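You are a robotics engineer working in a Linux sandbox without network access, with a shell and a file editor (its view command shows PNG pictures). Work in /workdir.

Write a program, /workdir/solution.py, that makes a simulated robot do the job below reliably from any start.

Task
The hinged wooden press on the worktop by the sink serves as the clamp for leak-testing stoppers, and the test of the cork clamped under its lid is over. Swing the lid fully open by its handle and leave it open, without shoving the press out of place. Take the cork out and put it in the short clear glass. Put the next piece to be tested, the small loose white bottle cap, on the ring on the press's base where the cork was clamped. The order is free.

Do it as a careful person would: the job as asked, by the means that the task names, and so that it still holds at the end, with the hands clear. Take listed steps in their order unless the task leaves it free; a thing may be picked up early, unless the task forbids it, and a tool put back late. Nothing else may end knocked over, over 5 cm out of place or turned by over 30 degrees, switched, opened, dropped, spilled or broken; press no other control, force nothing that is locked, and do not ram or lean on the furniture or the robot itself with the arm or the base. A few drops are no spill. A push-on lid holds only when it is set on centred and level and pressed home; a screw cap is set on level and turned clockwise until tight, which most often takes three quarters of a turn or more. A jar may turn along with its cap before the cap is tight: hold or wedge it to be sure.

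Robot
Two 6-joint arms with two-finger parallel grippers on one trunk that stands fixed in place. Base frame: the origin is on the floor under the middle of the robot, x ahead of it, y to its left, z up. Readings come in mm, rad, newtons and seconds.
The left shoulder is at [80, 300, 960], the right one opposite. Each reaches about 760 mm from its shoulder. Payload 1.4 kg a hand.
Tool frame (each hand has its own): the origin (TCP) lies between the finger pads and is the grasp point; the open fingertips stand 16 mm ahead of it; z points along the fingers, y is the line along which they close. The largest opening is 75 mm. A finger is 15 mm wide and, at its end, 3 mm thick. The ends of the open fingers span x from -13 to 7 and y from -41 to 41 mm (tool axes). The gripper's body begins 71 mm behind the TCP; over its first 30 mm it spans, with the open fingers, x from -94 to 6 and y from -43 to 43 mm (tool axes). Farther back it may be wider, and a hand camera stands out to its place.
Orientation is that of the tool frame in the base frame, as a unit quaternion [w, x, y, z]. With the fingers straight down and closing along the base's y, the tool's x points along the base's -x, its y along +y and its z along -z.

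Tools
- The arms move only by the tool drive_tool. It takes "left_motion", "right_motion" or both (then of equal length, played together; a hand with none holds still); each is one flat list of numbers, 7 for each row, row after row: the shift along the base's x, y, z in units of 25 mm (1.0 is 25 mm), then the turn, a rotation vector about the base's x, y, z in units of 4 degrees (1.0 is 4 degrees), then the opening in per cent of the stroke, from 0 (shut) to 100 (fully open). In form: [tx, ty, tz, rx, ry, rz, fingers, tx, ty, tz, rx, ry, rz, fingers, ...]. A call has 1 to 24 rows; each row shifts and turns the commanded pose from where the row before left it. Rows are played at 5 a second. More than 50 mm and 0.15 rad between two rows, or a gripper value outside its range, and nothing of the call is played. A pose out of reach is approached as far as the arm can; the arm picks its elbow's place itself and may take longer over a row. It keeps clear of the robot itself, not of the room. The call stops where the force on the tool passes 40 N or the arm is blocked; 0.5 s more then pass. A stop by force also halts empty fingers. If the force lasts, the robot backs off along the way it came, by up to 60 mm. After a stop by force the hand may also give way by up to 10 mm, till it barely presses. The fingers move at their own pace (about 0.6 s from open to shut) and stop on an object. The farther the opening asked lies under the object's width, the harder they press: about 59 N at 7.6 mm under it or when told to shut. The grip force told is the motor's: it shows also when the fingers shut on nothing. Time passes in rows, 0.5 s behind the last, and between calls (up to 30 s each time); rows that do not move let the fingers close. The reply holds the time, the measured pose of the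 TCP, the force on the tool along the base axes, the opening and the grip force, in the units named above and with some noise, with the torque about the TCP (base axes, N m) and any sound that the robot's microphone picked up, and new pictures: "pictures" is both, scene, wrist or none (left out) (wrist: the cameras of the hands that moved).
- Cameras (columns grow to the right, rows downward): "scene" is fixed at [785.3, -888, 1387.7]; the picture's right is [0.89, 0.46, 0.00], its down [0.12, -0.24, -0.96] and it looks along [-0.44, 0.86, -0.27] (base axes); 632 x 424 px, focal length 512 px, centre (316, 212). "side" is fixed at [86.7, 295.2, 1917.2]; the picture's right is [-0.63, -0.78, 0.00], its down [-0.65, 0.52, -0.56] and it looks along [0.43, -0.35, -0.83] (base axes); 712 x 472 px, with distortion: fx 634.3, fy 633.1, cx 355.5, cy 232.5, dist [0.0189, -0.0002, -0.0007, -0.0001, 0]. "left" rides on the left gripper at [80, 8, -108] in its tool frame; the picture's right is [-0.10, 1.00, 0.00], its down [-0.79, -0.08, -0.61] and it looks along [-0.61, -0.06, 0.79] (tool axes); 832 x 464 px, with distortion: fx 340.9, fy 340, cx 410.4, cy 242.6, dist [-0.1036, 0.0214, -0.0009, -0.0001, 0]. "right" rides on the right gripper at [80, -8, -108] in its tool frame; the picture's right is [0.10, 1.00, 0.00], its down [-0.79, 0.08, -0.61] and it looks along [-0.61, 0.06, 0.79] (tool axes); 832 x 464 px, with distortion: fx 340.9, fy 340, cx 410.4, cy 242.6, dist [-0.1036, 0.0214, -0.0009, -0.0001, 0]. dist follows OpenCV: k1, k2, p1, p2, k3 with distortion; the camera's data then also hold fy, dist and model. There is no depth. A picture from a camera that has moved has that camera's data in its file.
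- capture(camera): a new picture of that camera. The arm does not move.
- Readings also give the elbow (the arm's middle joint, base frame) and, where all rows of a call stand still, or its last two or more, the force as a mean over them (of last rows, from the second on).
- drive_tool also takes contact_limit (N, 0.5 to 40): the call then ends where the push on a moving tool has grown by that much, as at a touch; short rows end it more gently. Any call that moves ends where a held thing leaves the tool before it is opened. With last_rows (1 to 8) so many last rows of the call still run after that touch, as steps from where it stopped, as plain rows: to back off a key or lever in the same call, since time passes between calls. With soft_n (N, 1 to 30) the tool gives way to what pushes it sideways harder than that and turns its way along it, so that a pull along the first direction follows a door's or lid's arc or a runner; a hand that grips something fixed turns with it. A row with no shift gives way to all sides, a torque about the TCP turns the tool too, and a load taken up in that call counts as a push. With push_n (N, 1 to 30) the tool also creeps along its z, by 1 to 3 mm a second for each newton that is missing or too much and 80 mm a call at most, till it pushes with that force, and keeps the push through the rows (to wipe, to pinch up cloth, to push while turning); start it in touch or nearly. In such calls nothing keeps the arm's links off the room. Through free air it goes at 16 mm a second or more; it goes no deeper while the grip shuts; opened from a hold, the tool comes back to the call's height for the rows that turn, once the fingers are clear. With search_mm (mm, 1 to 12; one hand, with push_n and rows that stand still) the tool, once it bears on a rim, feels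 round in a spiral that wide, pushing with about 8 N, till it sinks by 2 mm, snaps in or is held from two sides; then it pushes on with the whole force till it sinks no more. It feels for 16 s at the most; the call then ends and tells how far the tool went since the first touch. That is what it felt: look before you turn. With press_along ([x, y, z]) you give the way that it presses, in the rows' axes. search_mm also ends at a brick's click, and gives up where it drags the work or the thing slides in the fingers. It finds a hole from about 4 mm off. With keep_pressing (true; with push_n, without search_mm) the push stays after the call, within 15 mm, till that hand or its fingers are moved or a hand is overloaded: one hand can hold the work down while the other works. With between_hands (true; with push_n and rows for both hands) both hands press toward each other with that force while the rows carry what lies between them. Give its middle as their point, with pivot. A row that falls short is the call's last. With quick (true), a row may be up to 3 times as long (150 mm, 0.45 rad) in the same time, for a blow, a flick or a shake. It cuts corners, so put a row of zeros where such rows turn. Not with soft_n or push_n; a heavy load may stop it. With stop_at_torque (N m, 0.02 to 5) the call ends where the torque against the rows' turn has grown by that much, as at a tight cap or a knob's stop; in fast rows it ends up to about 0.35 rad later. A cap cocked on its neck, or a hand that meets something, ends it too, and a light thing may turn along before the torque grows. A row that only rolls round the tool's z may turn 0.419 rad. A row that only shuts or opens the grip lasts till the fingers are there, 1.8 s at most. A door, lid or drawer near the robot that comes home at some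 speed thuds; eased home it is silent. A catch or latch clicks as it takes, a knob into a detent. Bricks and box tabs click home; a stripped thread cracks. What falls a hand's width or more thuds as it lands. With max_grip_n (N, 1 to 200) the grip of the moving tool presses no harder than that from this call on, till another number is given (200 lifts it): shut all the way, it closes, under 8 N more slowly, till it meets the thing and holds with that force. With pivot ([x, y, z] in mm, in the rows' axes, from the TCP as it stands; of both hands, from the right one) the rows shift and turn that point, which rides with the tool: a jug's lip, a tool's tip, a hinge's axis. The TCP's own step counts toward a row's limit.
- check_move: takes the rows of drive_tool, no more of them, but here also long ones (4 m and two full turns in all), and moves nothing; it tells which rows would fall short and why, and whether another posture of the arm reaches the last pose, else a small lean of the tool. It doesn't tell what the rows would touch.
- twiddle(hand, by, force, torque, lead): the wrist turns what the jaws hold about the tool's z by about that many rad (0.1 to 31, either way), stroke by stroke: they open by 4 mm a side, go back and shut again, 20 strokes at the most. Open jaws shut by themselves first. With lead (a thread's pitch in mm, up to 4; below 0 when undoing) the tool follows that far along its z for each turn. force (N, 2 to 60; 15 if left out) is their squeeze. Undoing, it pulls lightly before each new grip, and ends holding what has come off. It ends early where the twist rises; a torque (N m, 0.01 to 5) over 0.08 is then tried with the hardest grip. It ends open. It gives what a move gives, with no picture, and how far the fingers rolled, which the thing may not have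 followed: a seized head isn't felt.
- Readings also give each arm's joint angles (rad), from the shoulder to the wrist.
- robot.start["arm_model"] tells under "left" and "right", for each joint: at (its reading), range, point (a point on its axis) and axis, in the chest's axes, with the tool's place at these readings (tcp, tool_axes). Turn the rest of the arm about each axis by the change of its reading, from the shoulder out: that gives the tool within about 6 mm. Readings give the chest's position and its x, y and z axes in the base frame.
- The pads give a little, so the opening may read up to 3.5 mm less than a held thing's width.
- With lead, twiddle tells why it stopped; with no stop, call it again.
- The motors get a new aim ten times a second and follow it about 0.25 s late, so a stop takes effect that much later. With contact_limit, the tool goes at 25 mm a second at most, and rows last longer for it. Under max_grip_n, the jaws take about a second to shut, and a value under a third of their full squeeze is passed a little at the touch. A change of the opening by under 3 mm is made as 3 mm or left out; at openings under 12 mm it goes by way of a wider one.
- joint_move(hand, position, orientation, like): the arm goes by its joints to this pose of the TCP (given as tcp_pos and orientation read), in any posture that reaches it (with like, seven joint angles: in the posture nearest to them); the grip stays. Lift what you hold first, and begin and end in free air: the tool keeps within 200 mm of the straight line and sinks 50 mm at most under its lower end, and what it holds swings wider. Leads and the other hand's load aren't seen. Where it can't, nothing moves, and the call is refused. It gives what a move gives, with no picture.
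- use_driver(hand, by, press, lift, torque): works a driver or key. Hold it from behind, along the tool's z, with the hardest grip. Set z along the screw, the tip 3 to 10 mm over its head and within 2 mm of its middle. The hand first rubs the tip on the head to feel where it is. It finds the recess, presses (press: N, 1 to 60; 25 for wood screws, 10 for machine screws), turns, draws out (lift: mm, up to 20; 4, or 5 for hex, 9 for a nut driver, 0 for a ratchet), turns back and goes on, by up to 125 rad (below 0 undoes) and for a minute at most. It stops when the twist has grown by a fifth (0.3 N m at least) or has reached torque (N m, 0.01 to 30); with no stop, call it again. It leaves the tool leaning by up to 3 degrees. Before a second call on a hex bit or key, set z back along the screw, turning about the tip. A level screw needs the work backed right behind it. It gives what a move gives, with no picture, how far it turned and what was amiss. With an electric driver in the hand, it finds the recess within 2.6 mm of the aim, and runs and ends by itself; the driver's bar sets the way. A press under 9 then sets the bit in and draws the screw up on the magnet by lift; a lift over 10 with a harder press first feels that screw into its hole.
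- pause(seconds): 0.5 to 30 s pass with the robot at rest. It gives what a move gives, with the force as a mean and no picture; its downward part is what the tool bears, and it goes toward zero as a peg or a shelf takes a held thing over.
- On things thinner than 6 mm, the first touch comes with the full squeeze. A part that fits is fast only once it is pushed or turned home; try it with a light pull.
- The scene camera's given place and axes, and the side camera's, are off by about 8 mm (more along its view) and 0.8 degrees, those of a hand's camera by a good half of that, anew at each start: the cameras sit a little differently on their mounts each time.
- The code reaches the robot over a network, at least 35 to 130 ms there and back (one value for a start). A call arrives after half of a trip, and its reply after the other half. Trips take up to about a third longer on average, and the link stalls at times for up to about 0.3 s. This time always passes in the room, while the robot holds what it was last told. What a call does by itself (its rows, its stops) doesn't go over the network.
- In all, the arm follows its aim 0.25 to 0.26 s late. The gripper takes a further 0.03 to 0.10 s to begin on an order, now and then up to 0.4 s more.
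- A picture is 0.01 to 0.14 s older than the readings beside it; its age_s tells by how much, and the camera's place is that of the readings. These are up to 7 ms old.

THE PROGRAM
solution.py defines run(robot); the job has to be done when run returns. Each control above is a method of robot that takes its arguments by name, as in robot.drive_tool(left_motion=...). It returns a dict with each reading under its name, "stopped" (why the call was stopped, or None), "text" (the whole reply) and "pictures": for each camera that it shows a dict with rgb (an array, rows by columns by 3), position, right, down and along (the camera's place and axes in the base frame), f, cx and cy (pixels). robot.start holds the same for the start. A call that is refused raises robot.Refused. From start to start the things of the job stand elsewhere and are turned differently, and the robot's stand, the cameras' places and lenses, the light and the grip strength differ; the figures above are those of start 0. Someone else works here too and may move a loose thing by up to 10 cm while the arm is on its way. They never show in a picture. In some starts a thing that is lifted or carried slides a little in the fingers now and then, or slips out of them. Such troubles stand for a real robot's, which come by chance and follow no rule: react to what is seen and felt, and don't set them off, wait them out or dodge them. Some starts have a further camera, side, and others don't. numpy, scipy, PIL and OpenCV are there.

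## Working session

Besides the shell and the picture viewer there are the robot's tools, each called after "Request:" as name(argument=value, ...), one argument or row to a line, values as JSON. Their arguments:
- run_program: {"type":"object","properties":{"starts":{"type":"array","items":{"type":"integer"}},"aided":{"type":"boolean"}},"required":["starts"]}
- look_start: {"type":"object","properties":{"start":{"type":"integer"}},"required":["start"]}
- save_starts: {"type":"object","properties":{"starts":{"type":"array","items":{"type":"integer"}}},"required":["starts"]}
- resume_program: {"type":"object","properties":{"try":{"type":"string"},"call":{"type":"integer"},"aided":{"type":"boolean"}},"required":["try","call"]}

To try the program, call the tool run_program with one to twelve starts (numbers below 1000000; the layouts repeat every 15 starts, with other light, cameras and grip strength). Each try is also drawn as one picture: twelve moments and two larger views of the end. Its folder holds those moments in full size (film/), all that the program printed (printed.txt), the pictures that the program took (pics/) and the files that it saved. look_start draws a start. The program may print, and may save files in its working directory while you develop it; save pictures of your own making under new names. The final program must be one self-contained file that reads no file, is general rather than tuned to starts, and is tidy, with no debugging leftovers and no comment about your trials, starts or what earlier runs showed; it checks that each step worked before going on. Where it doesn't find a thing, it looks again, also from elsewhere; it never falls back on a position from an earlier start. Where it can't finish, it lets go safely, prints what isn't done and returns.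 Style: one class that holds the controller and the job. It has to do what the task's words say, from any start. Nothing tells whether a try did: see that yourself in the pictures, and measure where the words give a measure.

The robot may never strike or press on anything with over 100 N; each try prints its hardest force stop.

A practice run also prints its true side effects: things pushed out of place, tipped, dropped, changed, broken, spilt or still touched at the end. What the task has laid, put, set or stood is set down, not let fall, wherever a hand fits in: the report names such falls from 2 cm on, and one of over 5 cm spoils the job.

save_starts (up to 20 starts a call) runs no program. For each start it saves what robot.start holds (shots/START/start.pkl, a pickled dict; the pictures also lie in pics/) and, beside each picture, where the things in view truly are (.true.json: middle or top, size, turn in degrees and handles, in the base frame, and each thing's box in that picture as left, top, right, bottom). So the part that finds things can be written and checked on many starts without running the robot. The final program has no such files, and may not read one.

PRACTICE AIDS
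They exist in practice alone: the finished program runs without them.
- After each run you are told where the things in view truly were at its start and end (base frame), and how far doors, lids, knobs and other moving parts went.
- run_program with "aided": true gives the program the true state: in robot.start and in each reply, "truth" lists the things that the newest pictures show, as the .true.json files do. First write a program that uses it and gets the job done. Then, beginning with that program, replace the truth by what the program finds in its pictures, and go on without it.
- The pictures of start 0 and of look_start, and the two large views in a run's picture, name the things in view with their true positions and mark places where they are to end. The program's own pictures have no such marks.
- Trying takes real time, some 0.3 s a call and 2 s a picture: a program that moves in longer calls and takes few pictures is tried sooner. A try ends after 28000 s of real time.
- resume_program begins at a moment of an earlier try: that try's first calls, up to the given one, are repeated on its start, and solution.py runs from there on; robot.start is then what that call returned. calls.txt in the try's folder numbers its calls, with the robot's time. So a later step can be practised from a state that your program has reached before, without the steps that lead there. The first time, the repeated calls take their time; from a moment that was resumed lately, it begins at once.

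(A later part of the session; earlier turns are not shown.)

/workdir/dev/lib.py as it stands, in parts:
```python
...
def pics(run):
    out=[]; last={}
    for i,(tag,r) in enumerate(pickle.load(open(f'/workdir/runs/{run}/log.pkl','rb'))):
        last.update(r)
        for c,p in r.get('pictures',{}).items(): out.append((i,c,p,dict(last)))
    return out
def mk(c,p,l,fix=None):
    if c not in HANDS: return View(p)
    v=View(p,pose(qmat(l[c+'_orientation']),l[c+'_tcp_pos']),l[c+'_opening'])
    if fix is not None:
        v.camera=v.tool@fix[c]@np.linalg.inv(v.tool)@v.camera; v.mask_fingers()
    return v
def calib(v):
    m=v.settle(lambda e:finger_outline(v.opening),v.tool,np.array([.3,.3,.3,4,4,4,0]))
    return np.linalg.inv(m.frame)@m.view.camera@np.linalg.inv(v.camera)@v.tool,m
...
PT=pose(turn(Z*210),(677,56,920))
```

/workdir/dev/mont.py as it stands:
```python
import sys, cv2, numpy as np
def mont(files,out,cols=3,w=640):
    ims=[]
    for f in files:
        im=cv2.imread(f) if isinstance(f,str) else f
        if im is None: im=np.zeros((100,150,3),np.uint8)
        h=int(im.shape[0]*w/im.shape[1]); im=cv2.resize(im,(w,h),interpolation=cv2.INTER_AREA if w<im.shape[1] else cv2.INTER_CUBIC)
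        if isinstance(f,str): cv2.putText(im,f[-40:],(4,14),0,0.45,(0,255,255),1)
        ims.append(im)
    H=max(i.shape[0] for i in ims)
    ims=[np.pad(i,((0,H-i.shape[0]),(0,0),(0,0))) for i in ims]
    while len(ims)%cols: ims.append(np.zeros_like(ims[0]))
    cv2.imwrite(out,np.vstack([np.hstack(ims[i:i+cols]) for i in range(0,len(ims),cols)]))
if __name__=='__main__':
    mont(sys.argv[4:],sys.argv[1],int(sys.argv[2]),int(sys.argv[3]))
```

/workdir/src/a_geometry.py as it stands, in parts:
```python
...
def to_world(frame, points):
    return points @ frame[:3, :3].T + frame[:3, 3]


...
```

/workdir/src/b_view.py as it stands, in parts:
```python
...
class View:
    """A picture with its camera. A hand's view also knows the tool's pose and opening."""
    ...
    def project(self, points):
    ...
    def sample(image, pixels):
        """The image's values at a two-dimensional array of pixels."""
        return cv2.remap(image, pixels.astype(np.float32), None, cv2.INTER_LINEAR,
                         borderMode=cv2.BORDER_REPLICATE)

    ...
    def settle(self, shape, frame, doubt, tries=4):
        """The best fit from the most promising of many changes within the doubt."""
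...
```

```bash
cd /workdir; cat src/b_view.py; cat dev/lib.py; cat dev/t1.py
```

```text
Match = namedtuple("Match", "frame view score seen")


class View:
    """A picture with its camera. A hand's view also knows the tool's pose and opening."""

    def __init__(self, picture, tool=None, opening=0.0):
        axes = np.c_[picture["right"], picture["down"], picture["along"]]
        self.camera = pose(Rotation.from_matrix(axes).as_matrix(), picture["position"])
        self.focal = np.array([picture["f"], picture.get("fy", picture["f"])])
        self.centre = np.array([picture["cx"], picture["cy"]])
        self.lens = np.array(picture.get("dist", np.zeros(5)), float)
        self.tool, self.opening = tool, opening
        self.rgb = np.asarray(picture["rgb"], np.float32)
        self.free = np.zeros(self.rgb.shape[:2], np.float32)
        self.free[3:-3, 3:-3] = 1
        self.fine, self.coarse = self.layers(0.8), self.layers(1.8)

    @property
    def eye(self):
        return self.camera[:3, 3]

    @property
    def pivot(self):
        """The point about which the camera's pose is uncertain."""
        return self.eye if self.tool is None else self.tool[:3, 3]

    def layers(self, blur):
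        """Brightness, redness, yellowness and the brightness round about."""
        red, green, blue = cv2.split(cv2.GaussianBlur(self.rgb, (0, 0), blur) + 12)
        light = 0.35 * red + 0.5 * green + 0.15 * blue
        return cv2.merge([light, np.log(red / green), np.log(green / blue),
                          cv2.GaussianBlur(light, (0, 0), 5)])

    def mask_fingers(self):
        corners = np.vstack([FINGER_FRONT, FINGER_BACK, [(7, 25, -62), (7, 20, -80), (-60, 0, -80)]])
        covers = [(corners + Y * self.opening / 2) * (1, side, 1) for side in (-1, 1)]
        covers.append(grid((-60, 7), (-45, 45), (-56, -80)))
        for cover in covers:
            hull = cv2.convexHull(self.project(to_world(self.tool, cover)).astype(np.int32))
            cv2.fillConvexPoly(self.free, hull, 0)
            cv2.polylines(self.free, [hull], True, 0, 7)

    def project(self, points):
        local = to_frame(self.camera, points)
        depth = np.maximum(local[..., 2], 1e-3)
        x, y = np.clip(local[..., 0] / depth, -3, 3), np.clip(local[..., 1] / depth, -3, 3)
        k1, k2, p1, p2, k3 = self.lens
        square = x * x + y * y
        gain = 1 + square * (k1 + square * (k2 + square * k3)) + 2 * p1 * y + 2 * p2 * x
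        bent = np.stack([x * gain + p2 * square, y * gain + p1 * square], -1)
        return bent * self.focal + self.centre

    @staticmethod
    def sample(image, pixels):
        """The image's values at a two-dimensional array of pixels."""
        return cv2.remap(image, pixels.astype(np.float32), None, cv2.INTER_LINEAR,
                         borderMode=cv2.BORDER_REPLICATE)

    def trace(self, outline, frame):
        """An outline's pixels and its outward normals in the picture."""
        points = to_world(frame, outline.points)
        pixels = self.project(points)
        along, out = (self.project(points + 0.1 * way @ frame[:3, :3].T) - pixels
                      for way in (outline.tangents, outline.outward))
        normals = unit(along[:, ::-1] * (1, -1))
        return pixels, normals * np.where(np.sum(normals * out, 1) < 0, -1, 1)[:, None]

    def strength(self, layers, pixels, normals, kinds, gap):
        """How strongly the picture shows edges of these kinds; 1 is a plain one."""
        inner, middle, outer = (self.sample(layers, pixels + k * gap * normals) for k in (-1, 0, 1))
        light, red, yellow, _ = np.moveaxis(inner - outer, -1, 0)
        light = light / middle[..., 3]
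        step = np.sqrt(light ** 2 + 6 * red ** 2 + 2 * yellow ** 2)
        sides = (np.stack([inner[..., 0], outer[..., 0]]) - middle[..., 0]) / middle[..., 3]
        line = np.maximum(sides.min(0), -sides.max(0))
        by_kind = (step / 0.2, step * np.clip(red / 0.04, 0, 1) / 0.12, line / 0.1, -light / 0.25)
        return np.maximum(np.choose(kinds, by_kind), 0)

    def edges(self, pixels, normals, kinds, spread):
        """The likeliest edge near each pixel: its offset along the normal and its strength."""
        offsets = np.arange(-2.5 * spread - 1, 2.5 * spread + 1.1, 0.5)
        spots = pixels[:, None] + normals[:, None] * offsets[:, None]
        beside = normals[:, None, ::-1] * (1.5, -1.5)
        gap = np.where(kinds == LINE, 3.5, 1.5)[:, None, None]
        found = np.mean([self.strength(self.fine, spots + k * beside, normals[:, None],
                                       kinds[:, None], gap) for k in (-1, 0, 1)], 0)
        before, here, after = found[:, :-2], found[:, 1:-1], found[:, 2:]
        peaks = np.where((here >= before) & (here > after), here, 0)
        best = np.argmax(np.tanh(peaks / 2) * np.exp(-(offsets[1:-1] / spread) ** 2 / 2), 1)
        rows = np.arange(len(best))
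        bend = np.minimum(before + after - 2 * here, -1e-6)[rows, best]
        nudge = np.clip((before - after)[rows, best] / bend, -1, 1) / 4
        return offsets[1:-1][best] + nudge, peaks[rows, best]

    def varied(self, frame, change):
        """This view turned about its pivot, and the frame shifted and turned about the vertical."""
        view, swing = copy.copy(self), turn(change[:3])
        view.camera = pose(swing, self.pivot - swing @ self.pivot) @ self.camera
        return view, pose(turn(Z * change[6]) @ frame[:3, :3], frame[:3, 3] + change[3:6])

    def visible(self, shape, frame):
        """The part of a shape's outline that lies in the open picture, and its share."""
        outline = shape(to_frame(frame, self.eye))
        pixels = self.project(to_world(frame, outline.points))
        free = self.sample(self.free, pixels[None])[0] > 0.5
        return select(outline, free), free.mean()

    def fit(self, shape, frame, doubt, change=np.zeros(7), spreads=(6, 4, 2.5, 1.5, 1, 1)):
        """Lay a shape (eye -> outline) on the picture's edges.

        doubt holds the standard deviations of the seven changes that varied() takes.
        """
        doubt = np.maximum(doubt, 1e-3)
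        for spread in (*spreads, None):
            view, placed = self.varied(frame, change)
            outline, seen = view.visible(shape, placed)
            if len(outline.kinds) < 12:
                return Match(placed, view, 0.0, seen)
            pixels, normals = view.trace(outline, placed)
            offsets, strength = view.edges(pixels, normals, outline.kinds, spread or 1)
            trust = np.minimum(strength, 1) ** 2
            if spread is None:
                return Match(placed, view, np.mean(trust * np.exp(-(offsets / 1.5) ** 2)), seen)
            slopes = []
            for nudge in np.eye(7) * 0.01:
                other, moved = self.varied(frame, change + nudge)
                motion = other.project(to_world(moved, outline.points)) - pixels
                slopes.append(np.sum(motion * normals, 1) / 0.01)
            slopes, step = np.array(slopes), np.zeros(7)
            for _ in range(4):
                misfit = (offsets - step @ slopes) / spread
                weighted = slopes * trust / (1 + misfit ** 2) ** 2 / (1.5 * spread) ** 2
                step = np.linalg.solve(weighted @ slopes.T + np.diag(doubt ** -2),
                                       weighted @ offsets - change / doubt ** 2)
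            change = change + step

    def rate(self, outline, points, tangents, gap):
        """A rough score for each of many placings (first axis) of one outline."""
        pixels = self.project(points)
        along = unit(self.project(points + 0.1 * tangents) - pixels)
        free = self.sample(self.free, pixels)
        found = self.strength(self.coarse, pixels, along[..., ::-1] * (1, -1), outline.kinds, gap)
        return np.sum(np.tanh(found) * free, 1) / np.maximum(free.sum(1), 0.6 * free.shape[1])

    def settle(self, shape, frame, doubt, tries=4):
        """The best fit from the most promising of many changes within the doubt."""
        outline, seen = self.visible(shape, frame)
        if len(outline.kinds) < 12:
            return Match(frame, self, 0.0, seen)
        outline = select(outline, slice(None, None, 1 + len(outline.kinds) // 160))
        _, normals = self.trace(outline, frame)
        points = to_world(frame, outline.points)
        draws = np.random.default_rng(0).normal(size=(2500, 7))
        changes = draws * doubt
        moved = (points - frame[:3, 3]) @ turn(changes[:, 6:] * -Z) + frame[:3, 3] + changes[:, None, 3:6]
        pixels = self.project((moved - self.pivot) @ turn(changes[:, :3]) + self.pivot)
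        found = np.tanh(self.strength(self.coarse, pixels, normals, outline.kinds, 4) / 2)
        scores = np.mean(found * self.sample(self.free, pixels), 1) - 0.002 * np.sum(draws ** 2, 1)
        matches = []
        for _ in range(tries):
            best = np.argmax(scores)
            matches.append(self.fit(shape, frame, doubt, changes[best]))
            scores[np.linalg.norm(pixels - pixels[best], axis=-1).mean(1) < 6] = -np.inf
        return max(matches, key=lambda match: match.score)


import sys, glob, pickle, json, time
src=''.join(open(f).read() for f in sorted(glob.glob('/workdir/src/*.py')))
exec(compile(src,'src','exec'))
from mont import mont
from functools import partial
np.set_printoptions(precision=1,suppress=True,linewidth=170)
def qmat(q): return Rotation.from_quat([*q[1:],q[0]]).as_matrix()
def pics(run):
    out=[]; last={}
    for i,(tag,r) in enumerate(pickle.load(open(f'/workdir/runs/{run}/log.pkl','rb'))):
        last.update(r)
        for c,p in r.get('pictures',{}).items(): out.append((i,c,p,dict(last)))
    return out
def mk(c,p,l,fix=None):
    if c not in HANDS: return View(p)
    v=View(p,pose(qmat(l[c+'_orientation']),l[c+'_tcp_pos']),l[c+'_opening'])
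    if fix is not None:
        v.camera=v.tool@fix[c]@np.linalg.inv(v.tool)@v.camera; v.mask_fingers()
    return v
def calib(v):
    m=v.settle(lambda e:finger_outline(v.opening),v.tool,np.array([.3,.3,.3,4,4,4,0]))
    return np.linalg.inv(m.frame)@m.view.camera@np.linalg.inv(v.camera)@v.tool,m
def draw(m,shape,gam=.7,im=None):
    v=m.view
    if im is None: im=np.ascontiguousarray((255*(v.rgb[...,::-1]/255)**gam).astype(np.uint8))
    o,_=v.visible(shape,m.frame)
    if len(o.kinds):
        q,n=v.trace(o,m.frame); off,st=v.edges(q,n,o.kinds,1); g=np.minimum(st,1)**2*np.exp(-(off/1.5)**2)
        for a,k in zip(q,g): cv2.circle(im,tuple(np.int32(a+.5)),1,(0,255,0) if k>.4 else (0,0,255),-1)
    return im
PT=pose(turn(Z*210),(677,56,920))
from lib import *
A=pics('003_start4'); B=pics('004_start4')
fix={}
for i,c,p,l in A[:12]:
    if c in HANDS:
        f,m=calib(mk(c,p,l)); print(i,c,round(m.score,2),f[:3,3],turn_between(np.eye(3),f[:3,:3])); 
        if i==0: fix[c]=f
ims=[]
for S,ang in((A[:12],14.5),([b for b in B if b[1] in HANDS and b[0]>0],112)):
  for i,c,p,l in S:
    v=mk(c,p,l,fix); t=time.time(); sh=partial(press_outline,ang)
    m=v.settle(sh,PT,np.array([2.5,2.5,2.5,10,10,4,0]) if c in HANDS else np.array([.6,.6,.6,10,10,8,3]))
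    print(i,c,round(m.score,2),round(m.seen,2),m.frame[:3,3]-PT[:3,3],turn_between(v.camera[:3,:3],m.view.camera[:3,:3]),turn_between(PT[:3,:3],m.frame[:3,:3])[2].round(1),round(time.time()-t,2),l.get(c+'_tcp_pos'))
    if (ang,i) in((14.5,3),(14.5,14),(112,3),(112,7),(112,59),(112,57)): ims.append(draw(m,sh))
mont(ims,'m1.png',2,832)
```

```bash
cd /workdir; cat dev/head.py; cat dev/kin.py; cat dev/mont.py
```

```text
import numpy as np, pickle
from scipy.spatial.transform import Rotation as Rot
np.set_printoptions(precision=1,suppress=True,linewidth=160)
def rot(v): return Rot.from_rotvec(v).as_matrix()
def rv(R): return Rot.from_matrix(R).as_rotvec()
def quat(R):
    x,y,z,w=Rot.from_matrix(R).as_quat(); return [float(w),float(x),float(y),float(z)]
def mat(q): return Rot.from_quat([q[1],q[2],q[3],q[0]]).as_matrix()
def tool(az,tilt,roll=0):
    return rot([0,0,np.radians(az)])@rot([0,-np.radians(tilt),0])@np.diag([-1.,1,-1])@rot([0,0,np.radians(roll)])
class Arm:
    def __init__(s,start,side):
        m=start['arm_model'][side]; k=[0,1,3,4,5,6]
        s.c=np.array(start['chest position'],float)
        s.at=np.array(m['at'])[k]; s.rng=np.array(m['range'])[k]
        s.pt=np.array(m['point'])[k]+s.c; s.ax=np.array(m['axis'])[k]; s.ax/=np.linalg.norm(s.ax,axis=1)[:,None]
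        s.tcp=np.array(m['tcp'])+s.c; s.R=Rot.from_matrix(np.array(m['tool_axes']).T).as_matrix()
    def fk(s,q,full=False):
        R=np.eye(3); t=np.zeros(3); P=[];A=[]
        for i in range(6):
            P.append(R@s.pt[i]+t); A.append(R@s.ax[i])
            r=rot(s.ax[i]*(q[i]-s.at[i]))
            t=t+R@(s.pt[i]-r@s.pt[i]); R=R@r
        p=R@s.tcp+t
        if full: return p,R@s.R,np.array(P),np.array(A)
        return p,R@s.R
    def ik(s,p,R,q0=None):
        q=np.array(s.at if q0 is None else q0,float)
        for it in range(100):
            pp,RR,P,A=s.fk(q,True)
            e=np.r_[p-pp,200*Rot.from_matrix(R@RR.T).as_rotvec()]
            if np.linalg.norm(e)<.05: break
            J=np.vstack([np.cross(A,pp-P).T,200*A.T])
            d=np.linalg.solve(J.T@J+100*np.eye(6),J.T@e)
            d*=min(1,.3/np.abs(d).max())
            q=np.clip(q+d,s.rng[:,0],s.rng[:,1])
        return q,np.linalg.norm(e)
class X:
    def __init__(s,robot):
        s.r=robot; s.last=dict(robot.start); s.log=[('start',robot.start)]
        s.arm={h:Arm(robot.start if 'arm_model' in robot.start else pickle.load(open('/workdir/shots/0/start.pkl','rb')),h) for h in('left','right')}; s.cmd={h:s.pose(h) for h in('left','right')}; s.grip={'left':100,'right':100}
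    def pose(s,h): return np.array(s.last[h+'_tcp_pos'],float),mat(s.last[h+'_orientation'])
    def note(s,tag,r,h=None):
        s.last.update(r); s.log.append((tag,r))
        if h:
            p,R=s.pose(h); c,C=s.cmd[h]
            print(tag,h,'t',r.get('time_s'),'pos',p,'err',p-c,np.degrees(rv(R@C.T)),'F',r.get(h+'_ft_force'),'open',r.get(h+'_opening'),r.get(h+'_grip_force'),'stop',r['stopped'])
        return r
    def rows(s,h,poses,tag='',**k):
        p,R=s.cmd[h]; out=[]
        for q,Q,g in poses:
            out+=list((np.array(q)-p)/25)+list(np.degrees(rv(Q@R.T))/4)+[g]; p,R=np.array(q,float),Q
        r=s.r.drive_tool(**{h+'_motion':[float(v) for v in out]},**k)
        s.cmd[h]=(p,R); s.grip[h]=g
        s.note(tag,r,h)
        bad=[v for a,v in r.items() if 'reach' in a]
        if bad: print('   REACH',bad)
        if bad or r['stopped']: s.cmd[h]=s.pose(h)
        return r
    def q(s,h): return np.array(s.last[h+'_joint angles'])[[0,1,3,4,5,6]]
    def travel(s,h,p,R,g=None,tag='travel',**k):
        A=s.arm[h]; q0=A.ik(*s.cmd[h],s.q(h))[0]; q1,e=A.ik(np.array(p,float),R,q0)
        if e>.5: print('IK fails',tag,e,q1)
        g=s.grip[h] if g is None else g
        for n in range(1,80):
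            P=[A.fk(q0+(q1-q0)*i/n) for i in range(n+1)]
            if all(np.linalg.norm(a[0]-b[0])<35 and np.linalg.norm(rv(a[1]@b[1].T))<.13 for a,b in zip(P,P[1:])): break
        P=[(a,b,g) for a,b in P[1:]]
        for i in range(0,len(P),24): r=s.rows(h,P[i:i+24],tag,**k)
        return r
    def go(s,h,q,Q=None,g=None,step=30,tag='go',hold=0,**k):
        p,R=s.cmd[h]; q=np.array(q,float); Q=R if Q is None else Q; g=s.grip[h] if g is None else g
        w=rv(Q@R.T); n=int(max(1,np.ceil(np.linalg.norm(q-p)/step),np.ceil(np.linalg.norm(w)/.12)))
        P=[(p+(q-p)*i/n,rot(w*i/n)@R,g) for i in range(1,n+1)]+[(q,Q,g)]*hold
        for i in range(0,len(P),24): r=s.rows(h,P[i:i+24],tag,**k)
        return r
    def cap(s,c,tag=''): return s.note('cap '+c+' '+tag,s.r.capture(camera=c))
    def truth(s,names=('bottle cork','lid','rum glass','plantain press','plantain press lid')):
        T={t['name']:t for t in s.last.get('truth',[]) if t['name'] in names and t['centre'][0]<800}
        print('    ',' | '.join(f"{k} {t['centre']} {t.get('now',t.get('tilt'))}" for k,t in T.items())); return T
    def save(s): pickle.dump(s.log,open('log.pkl','wb'))

def lidframe(phi,dy=0):
    u=np.array([-.866,-.5,0]); v=np.array([-.5,.866,0]); z=np.array([0,0,1.]); p=np.radians(phi)
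    return np.array([677,56+dy,956.]),u*np.cos(p)+z*np.sin(p),v,-u*np.sin(p)+z*np.cos(p)
def cage(phi,r,al,be,depth=0,dy=0):
    o,a,b,n=lidframe(phi,dy); al,be=np.radians([al,be])
    z=-b*np.cos(al)+a*np.sin(al); x=-a*np.cos(al)-b*np.sin(al)
    z=z*np.cos(be)+n*np.sin(be); y=np.cross(z,x)
    return o+a*r+n*13+z*depth,np.c_[x,y,z]
import numpy as np, pickle
from scipy.spatial.transform import Rotation as Rot
from scipy.optimize import least_squares
def rot(v): return Rot.from_rotvec(v).as_matrix()
def quat(R):
    x,y,z,w=Rot.from_matrix(R).as_quat(); return [w,x,y,z]
def mat(q): return Rot.from_quat([q[1],q[2],q[3],q[0]]).as_matrix()
def tool(az,tilt,roll=0):
    D=np.diag([-1.,1,-1])
    return rot([0,0,np.radians(az)])@rot([0,-np.radians(tilt),0])@D@rot([0,0,np.radians(roll)])
class Arm:
    def __init__(s,start,side):
        m=start['arm_model'][side]; k=[0,1,3,4,5,6]
        s.c=np.array(start['chest position'],float)
        s.at=np.array(m['at'])[k]; s.rng=np.array(m['range'])[k]
        s.pt=np.array(m['point'])[k]+s.c; s.ax=np.array(m['axis'])[k]; s.ax/=np.linalg.norm(s.ax,axis=1)[:,None]
        s.tcp=np.array(m['tcp'])+s.c; s.R=Rot.from_matrix(np.array(m['tool_axes']).T).as_matrix()
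    def fk(s,q,full=False):
        R=np.eye(3); t=np.zeros(3); P=[];A=[]
        for i in range(6):
            P.append(R@s.pt[i]+t); A.append(R@s.ax[i])
            r=rot(s.ax[i]*(q[i]-s.at[i]))
            t=t+R@(s.pt[i]-r@s.pt[i]); R=R@r
        p=R@s.tcp+t
        if full: return p,R@s.R,np.array(P),np.array(A)
        return p,R@s.R
    def ik(s,p,R,q0=None):
        q=np.array(s.at if q0 is None else q0,float)
        for it in range(100):
            pp,RR,P,A=s.fk(q,True)
            e=np.r_[p-pp,200*Rot.from_matrix(R@RR.T).as_rotvec()]
            if np.linalg.norm(e)<.05: break
            J=np.vstack([np.cross(A,pp-P).T,200*A.T])
            d=np.linalg.solve(J.T@J+100*np.eye(6),J.T@e)
            d*=min(1,.3/np.abs(d).max())
            q=np.clip(q+d,s.rng[:,0],s.rng[:,1])
        return q,np.linalg.norm(e)
if __name__=='__main__':
    st=pickle.load(open('/workdir/shots/0/start.pkl','rb'))
    L,Rr=Arm(st,'left'),Arm(st,'right')
    np.set_printoptions(precision=2,suppress=True)
    for nm,a,b in(('L',L,(60,300)),('R',Rr,(60,-300))):
        for p in([597,10,963],[597,60,963],[520,-250,930],[520,-200,930],[469,-64,1032],[561,257,960],[364,222,960]):
            p=np.array(p,float); az=np.degrees(np.arctan2(p[1]-b[1],p[0]-b[0]))
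            ok=[t for t in range(0,100,2) if a.ik(p,tool(az,t))[1]<.5]
            print(nm,p,round(az),ok[:1],ok[-1:])
import sys, cv2, numpy as np
def mont(files,out,cols=3,w=640):
    ims=[]
    for f in files:
        im=cv2.imread(f) if isinstance(f,str) else f
        if im is None: im=np.zeros((100,150,3),np.uint8)
        h=int(im.shape[0]*w/im.shape[1]); im=cv2.resize(im,(w,h),interpolation=cv2.INTER_AREA if w<im.shape[1] else cv2.INTER_CUBIC)
        if isinstance(f,str): cv2.putText(im,f[-40:],(4,14),0,0.45,(0,255,255),1)
        ims.append(im)
    H=max(i.shape[0] for i in ims)
    ims=[np.pad(i,((0,H-i.shape[0]),(0,0),(0,0))) for i in ims]
    while len(ims)%cols: ims.append(np.zeros_like(ims[0]))
    cv2.imwrite(out,np.vstack([np.hstack(ims[i:i+cols]) for i in range(0,len(ims),cols)]))
if __name__=='__main__':
    mont(sys.argv[4:],sys.argv[1],int(sys.argv[2]),int(sys.argv[3]))
```

```bash
cd /workdir; cat solution.py | tail -40; python3 - <<'E'
import json,pickle
print(json.dumps(json.load(open('shots/0/pics/000_scene.true.json')))[:3000]) if __import__('os').path.exists('shots/0/pics/000_scene.true.json') else print(__import__('os').listdir('shots/0'),__import__('os').listdir('shots/0/pics'))
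st=pickle.load(open('shots/0/start.pkl','rb'))
print(st.keys()); print(st['arm_model'])
E
```

```text
        P=[(a,b,g) for a,b in P[1:]]
        for i in range(0,len(P),24): r=s.rows(h,P[i:i+24],tag,**k)
        return r
    def go(s,h,q,Q=None,g=None,step=30,tag='go',hold=0,**k):
        p,R=s.cmd[h]; q=np.array(q,float); Q=R if Q is None else Q; g=s.grip[h] if g is None else g
        w=rv(Q@R.T); n=int(max(1,np.ceil(np.linalg.norm(q-p)/step),np.ceil(np.linalg.norm(w)/.12)))
        P=[(p+(q-p)*i/n,rot(w*i/n)@R,g) for i in range(1,n+1)]+[(q,Q,g)]*hold
        for i in range(0,len(P),24): r=s.rows(h,P[i:i+24],tag,**k)
        return r
    def cap(s,c,tag=''): return s.note('cap '+c+' '+tag,s.r.capture(camera=c))
    def truth(s,names=('bottle cork','lid','rum glass','plantain press','plantain press lid')):
        T={t['name']:t for t in s.last.get('truth',[]) if t['name'] in names and t['centre'][0]<800}
        print('    ',' | '.join(f"{k} {t['centre']} {t.get('now',t.get('tilt'))}" for k,t in T.items())); return T
    def save(s): pickle.dump(s.log,open('log.pkl','wb'))

def lidframe(phi,dy=0):
    u=np.array([-.866,-.5,0]); v=np.array([-.5,.866,0]); z=np.array([0,0,1.]); p=np.radians(phi)
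    return np.array([677,56+dy,956.]),u*np.cos(p)+z*np.sin(p),v,-u*np.sin(p)+z*np.cos(p)
def cage(phi,r,al,be,depth=0,dy=0):
    o,a,b,n=lidframe(phi,dy); al,be=np.radians([al,be])
    z=-b*np.cos(al)+a*np.sin(al); x=-a*np.cos(al)-b*np.sin(al)
    z=z*np.cos(be)+n*np.sin(be); y=np.cross(z,x)
    return o+a*r+n*13+z*depth,np.c_[x,y,z]
def run(robot):
    x=X(robot)
    try:
        x.travel('right',[330,-330,1100],tool(0,20))
        x.travel('right',[600,-330,1040],tool(-3,70))
        for z in range(1010,935,-8):
            r=x.go('right',[600,-330,z]); p,R=x.pose('right'); print('     cam',p+R@[80,-8,-108])
            if r['stopped']: break
        x.cap('scene'); x.cap('right')
        x.go('right',[600,-330,1060])
        for tgt,R in(([560,-150,1000],tool(17,45)),([590,-140,975],tool(17,45)),([585,-135,975],tool(17,45)),([585,-140,990],tool(17,45)),([440,-300,990],tool(0,25)),([440,-300,965],tool(0,25))):
            tgt=np.array(tgt,float); x.go('right',tgt,R)
            for i in range(4):
                p,Q=x.pose('right'); c,C=x.cmd['right']; print('   miss',p-tgt,np.degrees(rv(Q@R.T)),'dq',1000*(x.q('right')-x.arm['right'].ik(c,C,x.q('right'))[0]))
                x.go('right',c+tgt-p,R@Q.T@C,tag='fix')
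            x.note('pause',robot.pause(seconds=2),'right')
    finally: x.save()
{"time_s": 0.0, "things": [{"name": "plantain press lid", "centre": [591.0, 6.0, 994.0], "handles": [[469.0, -64.0, 1032.0]], "moves": "turns", "axis": [-0.5, 0.87, 0.0], "pivot": [677.0, 56.0, 956.0], "now": 14.5, "shut_open": [0.0, 112.0], "box": [339, 268, 496, 321]}, {"name": "bottle cork", "centre": [597.0, 10.0, 963.0], "size": [24.0, 24.0, 30.0], "yaw": -90.0, "tilt": 0, "foot_top_z": [948.0, 978.0], "box": [430, 310, 443, 318]}, {"name": "rum glass", "centre": [385.0, 236.0, 958.0], "size": [72.0, 70.0, 75.0], "yaw": -137.0, "tilt": 0, "foot_top_z": [920.0, 995.0], "box": [359, 239, 388, 276]}, {"name": "lid", "centre": [520.0, -250.0, 928.0], "size": [32.0, 32.0, 16.0], "yaw": -90.0, "tilt": 0, "foot_top_z": [920.0, 936.0], "box": [336, 376, 357, 396]}, {"name": "ring on the plantain press", "top": [597.0, 10.0, 948.0], "size": [70.0, 70.0], "yaw": 120.0}, {"name": "cutlery cupboard left drawer", "centre": [519.0, 230.0, 765.0], "handles": [[295.0, 230.0, 784.0]], "moves": "slides", "axis": [-1.0, 0.0, 0.0], "now": 0.0, "shut_open": [0.0, 420.0]}, {"name": "plantain press", "centre": [562.0, -11.0, 948.0], "size": [138.0, 298.0, 56.0], "yaw": -60.0, "tilt": 0, "foot_top_z": [920.0, 976.0], "box": [335, 286, 507, 348]}]}
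dict_keys(['stopped', 'text', 'time_s', 'left_tcp_pos', 'left_orientation', 'left_ft_force', 'left_ft_torque', 'left_opening', 'left_grip_force', 'left_joint angles', 'left_elbow', 'right_tcp_pos', 'right_orientation', 'right_ft_force', 'right_ft_torque', 'right_opening', 'right_grip_force', 'right_joint angles', 'right_elbow', 'chest position', 'chest axes', 'pictures', 'arm_model'])
{'left': {'at': [0.00524, 0.0836, 0.0, 1.52577, 1.53065, 1.568, -0.00367], 'range': [[-2.58309, 3.01942], [-1.53589, 2.05949], [0.0, 0.0], [0.03491, 3.05433], [-1.53589, 1.53589], [0.03491, 3.10669], [-2.05949, 2.05949]], 'point': [[60.0, 300.0, -40.9], [80.0, 299.9, 0.0], [80.0, 299.9, 0.0], [102.0, 299.8, 263.1], [349.2, 298.4, 313.6], [388.8, 298.3, 239.6], [349.3, 298.4, 204.3]], 'axis': [[0.0, 0.0, -1.0], [0.0053, 1.0, 0.0], [0.0, 0.0, 0.0], [0.0053, 1.0, 0.0], [0.0053, 1.0, 0.0], [1.0, -0.0053, 0.0015], [-0.0015, 0.0029, 1.0]], 'slides': [False, False, False, False, False, False, False], 'tcp': [305.5, 298.4, 73.2], 'tool_axes': [[-1.0, 0.0089, -0.0015], [0.0089, 1.0, -0.0029], [0.0015, -0.0029, -1.0]]}, 'right': {'at': [-0.63146, 0.02409, 0.0, 1.58406, 1.54008, 1.57097, -0.625], 'range': [[-2.58309, 3.01942], [-1.53589, 2.05949], [0.0, 0.0], [0.03491, 3.05433], [-1.53589, 1.53589], [0.03491, 3.10669], [-2.05949, 2.05949]], 'point': [[60.0, -300.0, -40.9], [76.2, -311.8, 0.0], [76.2, -311.8, 0.0], [81.3, -315.6, 263.9], [280.7, -461.4, 314.7], [312.2, -484.4, 240.5], [280.1, -461.0, 205.4]], 'axis': [[0.0, 0.0, 1.0], [0.5903, 0.8072, 0.0], [0.0, 0.0, 0.0], [0.5903, 0.8072, 0.0], [0.5903, 0.8072, 0.0], [-0.8072, 0.5903, 0.0066], [-0.0055, 0.0037, -1.0]], 'slides': [False, False, False, False, False, False, False], 'tcp': [235.4, -460.2, 74.7], 'tool_axes': [[-1.0, 0.0064, 0.0055], [0.0064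, 1.0, 0.0037], [-0.0055, 0.0037, -1.0]]}}
```

View /workdir/dev/m1.png

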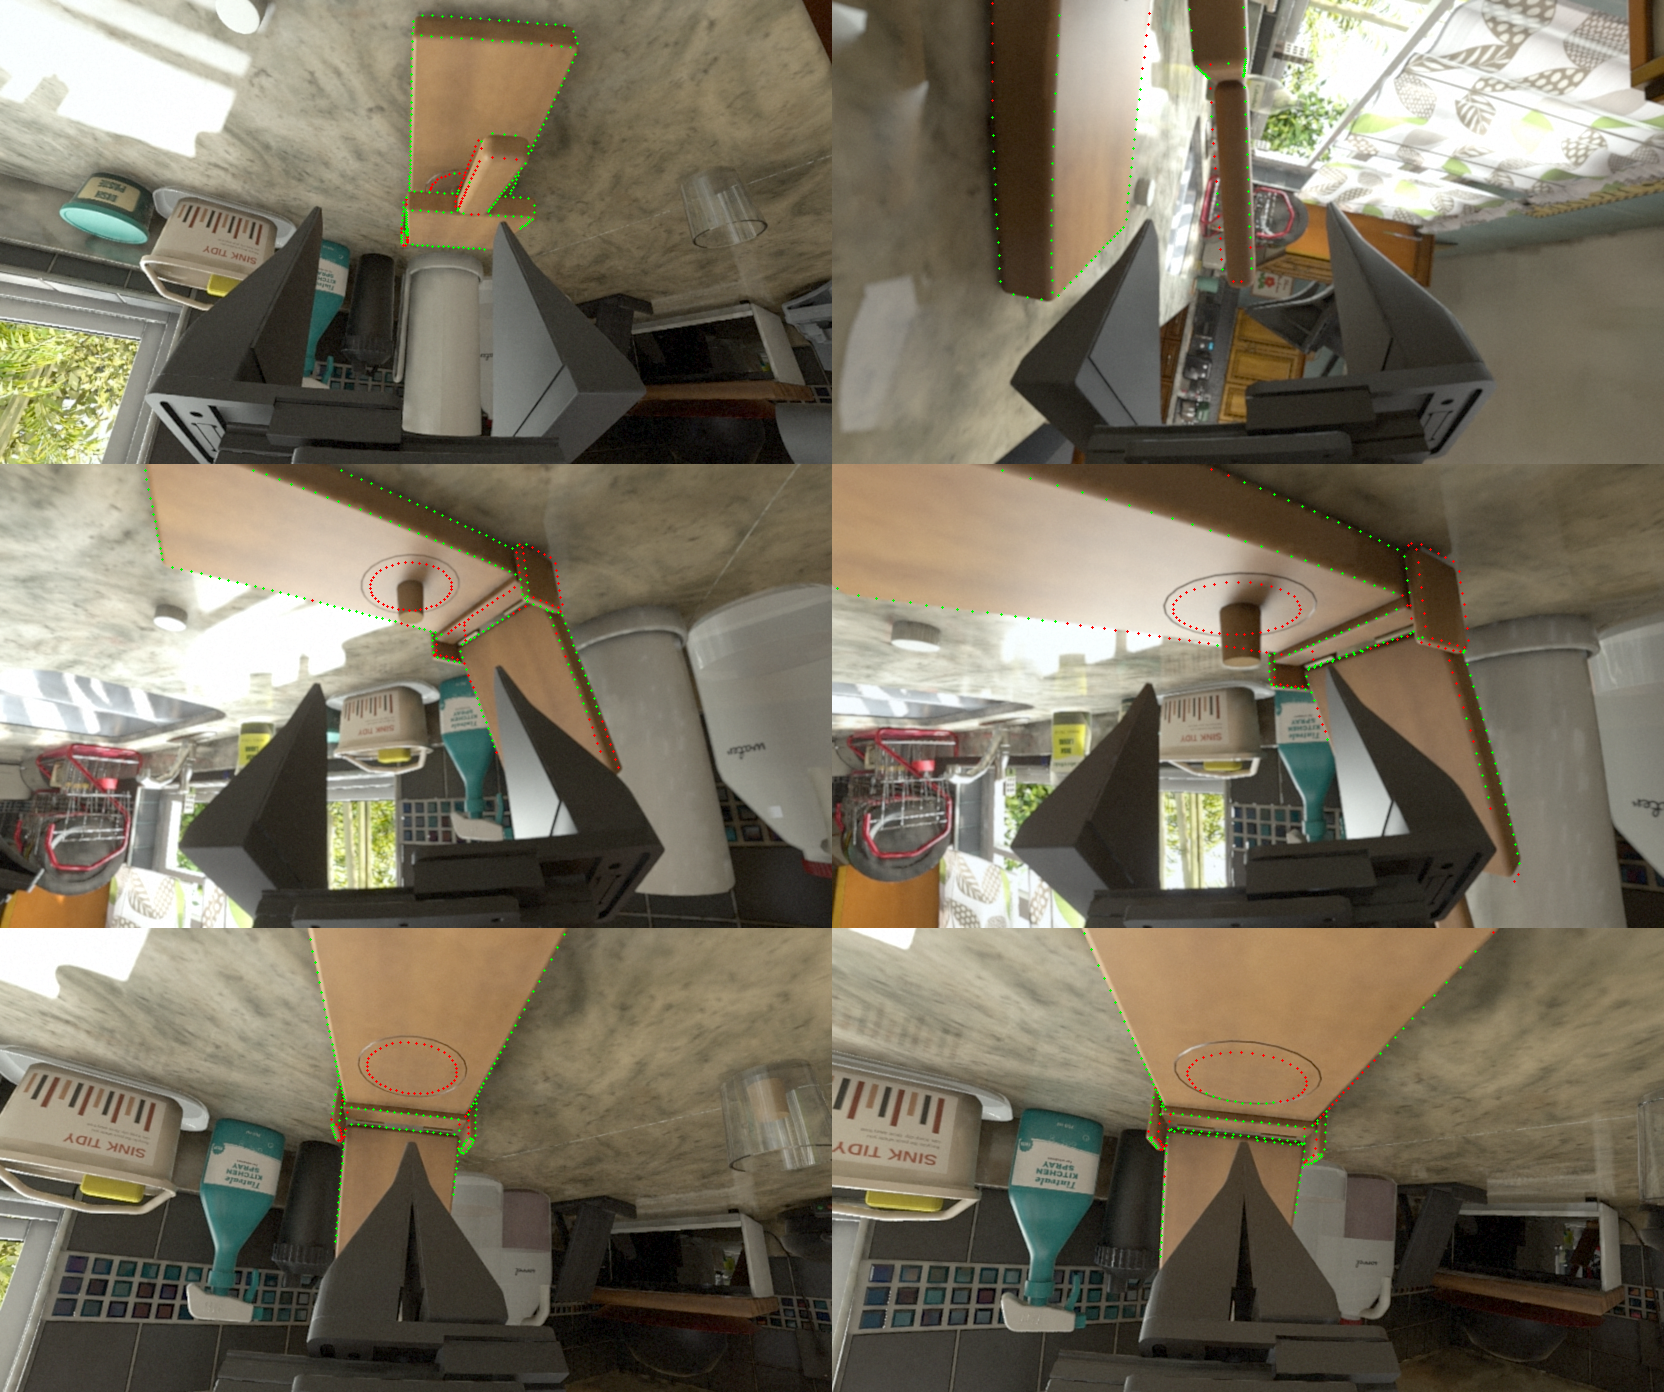

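```bash
cd /workdir/dev; cat > t2.py <<'E'
import lib
from lib import *
A=pics('003_start4'); B=pics('004_start4')
fix={}
for i,c,p,l in A[:4]:
    if c in HANDS and i==0: fix[c]=calib(mk(c,p,l))[0]
lib.RING_RADIUS=42.5
M=[]
for S,ang in((A[:12],14.5),([b for b in B if b[1] in HANDS and b[0]>0],112)):
  for i,c,p,l in S:
    v=mk(c,p,l,fix); sh=partial(press_outline,ang)
    m=v.settle(sh,PT,np.array([2.5,2.5,2.5,10,10,4,0]) if c in HANDS else np.array([.6,.6,.6,10,10,8,3]))
    print(i,c,ang,round(m.score,2),round(m.seen,2),m.frame[:3,3]-PT[:3,3])
    if m.score>.4 and m.seen>.4 and c in HANDS: M.append((m,ang,i,c))
pickle.dump([(m.frame,m.view.camera,a,i,c) for m,a,i,c in M],open('/tmp/M.pkl','wb'))
# rectified views of the board's top and sides
ims=[]
for m,ang,i,c in M:
    if ang<100: continue
    g=np.stack(np.meshgrid(np.arange(-40,160,.33),np.arange(-80,80,.33)),-1); P=np.dstack([g,np.full(g.shape[:2],28.)])
    im=View.sample(m.view.rgb,m.view.project(to_world(m.frame,P)))[...,::-1].astype(np.uint8).copy()
    for r in(35,40,45): cv2.ellipse(im,(int((92+40)*3.03),int(80*3.03)),(int(r*3.03),)*2,0,0,20,(0,255,0))
    for r in(35,40,45): cv2.ellipse(im,(int((92+40)*3.03),int(80*3.03)),(int(r*3.03),)*2,0,180,200,(0,255,0))
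    for r in(35,40,45): cv2.ellipse(im,(int((92+40)*3.03),int(80*3.03)),(int(r*3.03),)*2,0,90,110,(0,255,0))
    cv2.putText(im,f'{i} {c}',(5,20),0,.6,(0,255,255))
    ims.append(im)
print(len(ims)); mont(ims[:6],'m1.png',3,606)
E
python3 t2.py
```

```text
0 scene 14.5 0.72 1.0 [2.3 4.8 5.6]
0 right 14.5 0.63 0.61 [-0.8  5.  -1.2]
0 left 14.5 0.58 0.45 [-6.3 -1.5  0.8]
0 side 14.5 0.8 1.0 [  2.4 -11.8  -2.5]
3 right 14.5 0.71 0.92 [ 2.2  1.5 -1.7]
5 right 14.5 0.6 0.68 [-1.5  2.2  4.7]
8 left 14.5 0.61 0.84 [ 4.9 -5.2  0.6]
10 left 14.5 0.6 0.85 [ 4.2 -5.9  0.1]
12 left 14.5 0.57 0.42 [ 3.4 -5.3  3.5]
14 left 14.5 0.7 0.43 [ 3.1 -6.4  2.1]
15 scene 14.5 0.74 1.0 [2.2 4.5 6.3]
17 left 14.5 0.59 0.28 [ 4.5 -3.5  3.1]
3 left 112 0.63 0.74 [ 4.  -5.   1.4]
5 left 112 0.58 0.68 [ 3.1 -3.9  1.2]
7 left 112 0.56 0.67 [ 5.2 -3.7 -0.3]
9 left 112 0.49 0.6 [ 4.1 -1.2  1.2]
12 left 112 0.52 0.57 [ 4.2 -1.3  1.4]
14 left 112 0.57 0.67 [ 4.1 -0.9  0.6]
17 left 112 0.74 0.72 [ 6.8 -1.7  0.3]
19 left 112 0.77 0.63 [ 6.2 -2.7 -0.9]
21 left 112 0.68 0.55 [ 1.4 -3.6 -1.3]
24 left 112 0.67 0.53 [-1.4 -2.2 -1.1]
27 left 112 0.66 0.52 [-4.6 -4.2 -1.3]
30 left 112 0.63 0.53 [-5.5 -4.3 -1.5]
33 left 112 0.62 0.52 [-6.3 -3.8 -1.7]
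36 left 112 0.62 0.52 [-6.  -4.2 -2.1]
38 left 112 0.72 0.65 [ 9.5 -2.7 -0.5]
41 right 112 0.68 0.6 [-1.   4.  -0.2]
43 right 112 0.58 0.72 [ 4.1  5.1 -2. ]
45 right 112 0.58 0.68 [2.9 5.6 0.5]
47 right 112 0.54 0.59 [ 1.8  4.1 -0.3]
50 right 112 0.54 0.6 [2.6 3.2 0.7]
53 right 112 0.53 0.66 [2.5 2.6 0.3]
55 right 112 0.61 0.89 [ 1.5  7.9 -0.8]
57 right 112 0.76 0.62 [1.7 1.9 1.5]
59 right 112 0.68 0.66 [1.  3.5 2.4]
61 right 112 0.62 0.62 [2.7 3.7 3.8]
63 right 112 0.61 0.61 [1.8 3.8 5.1]
66 right 112 0.63 0.5 [3.4 4.2 4.2]
68 right 112 0.7 0.69 [2.  2.6 2.8]
28
```

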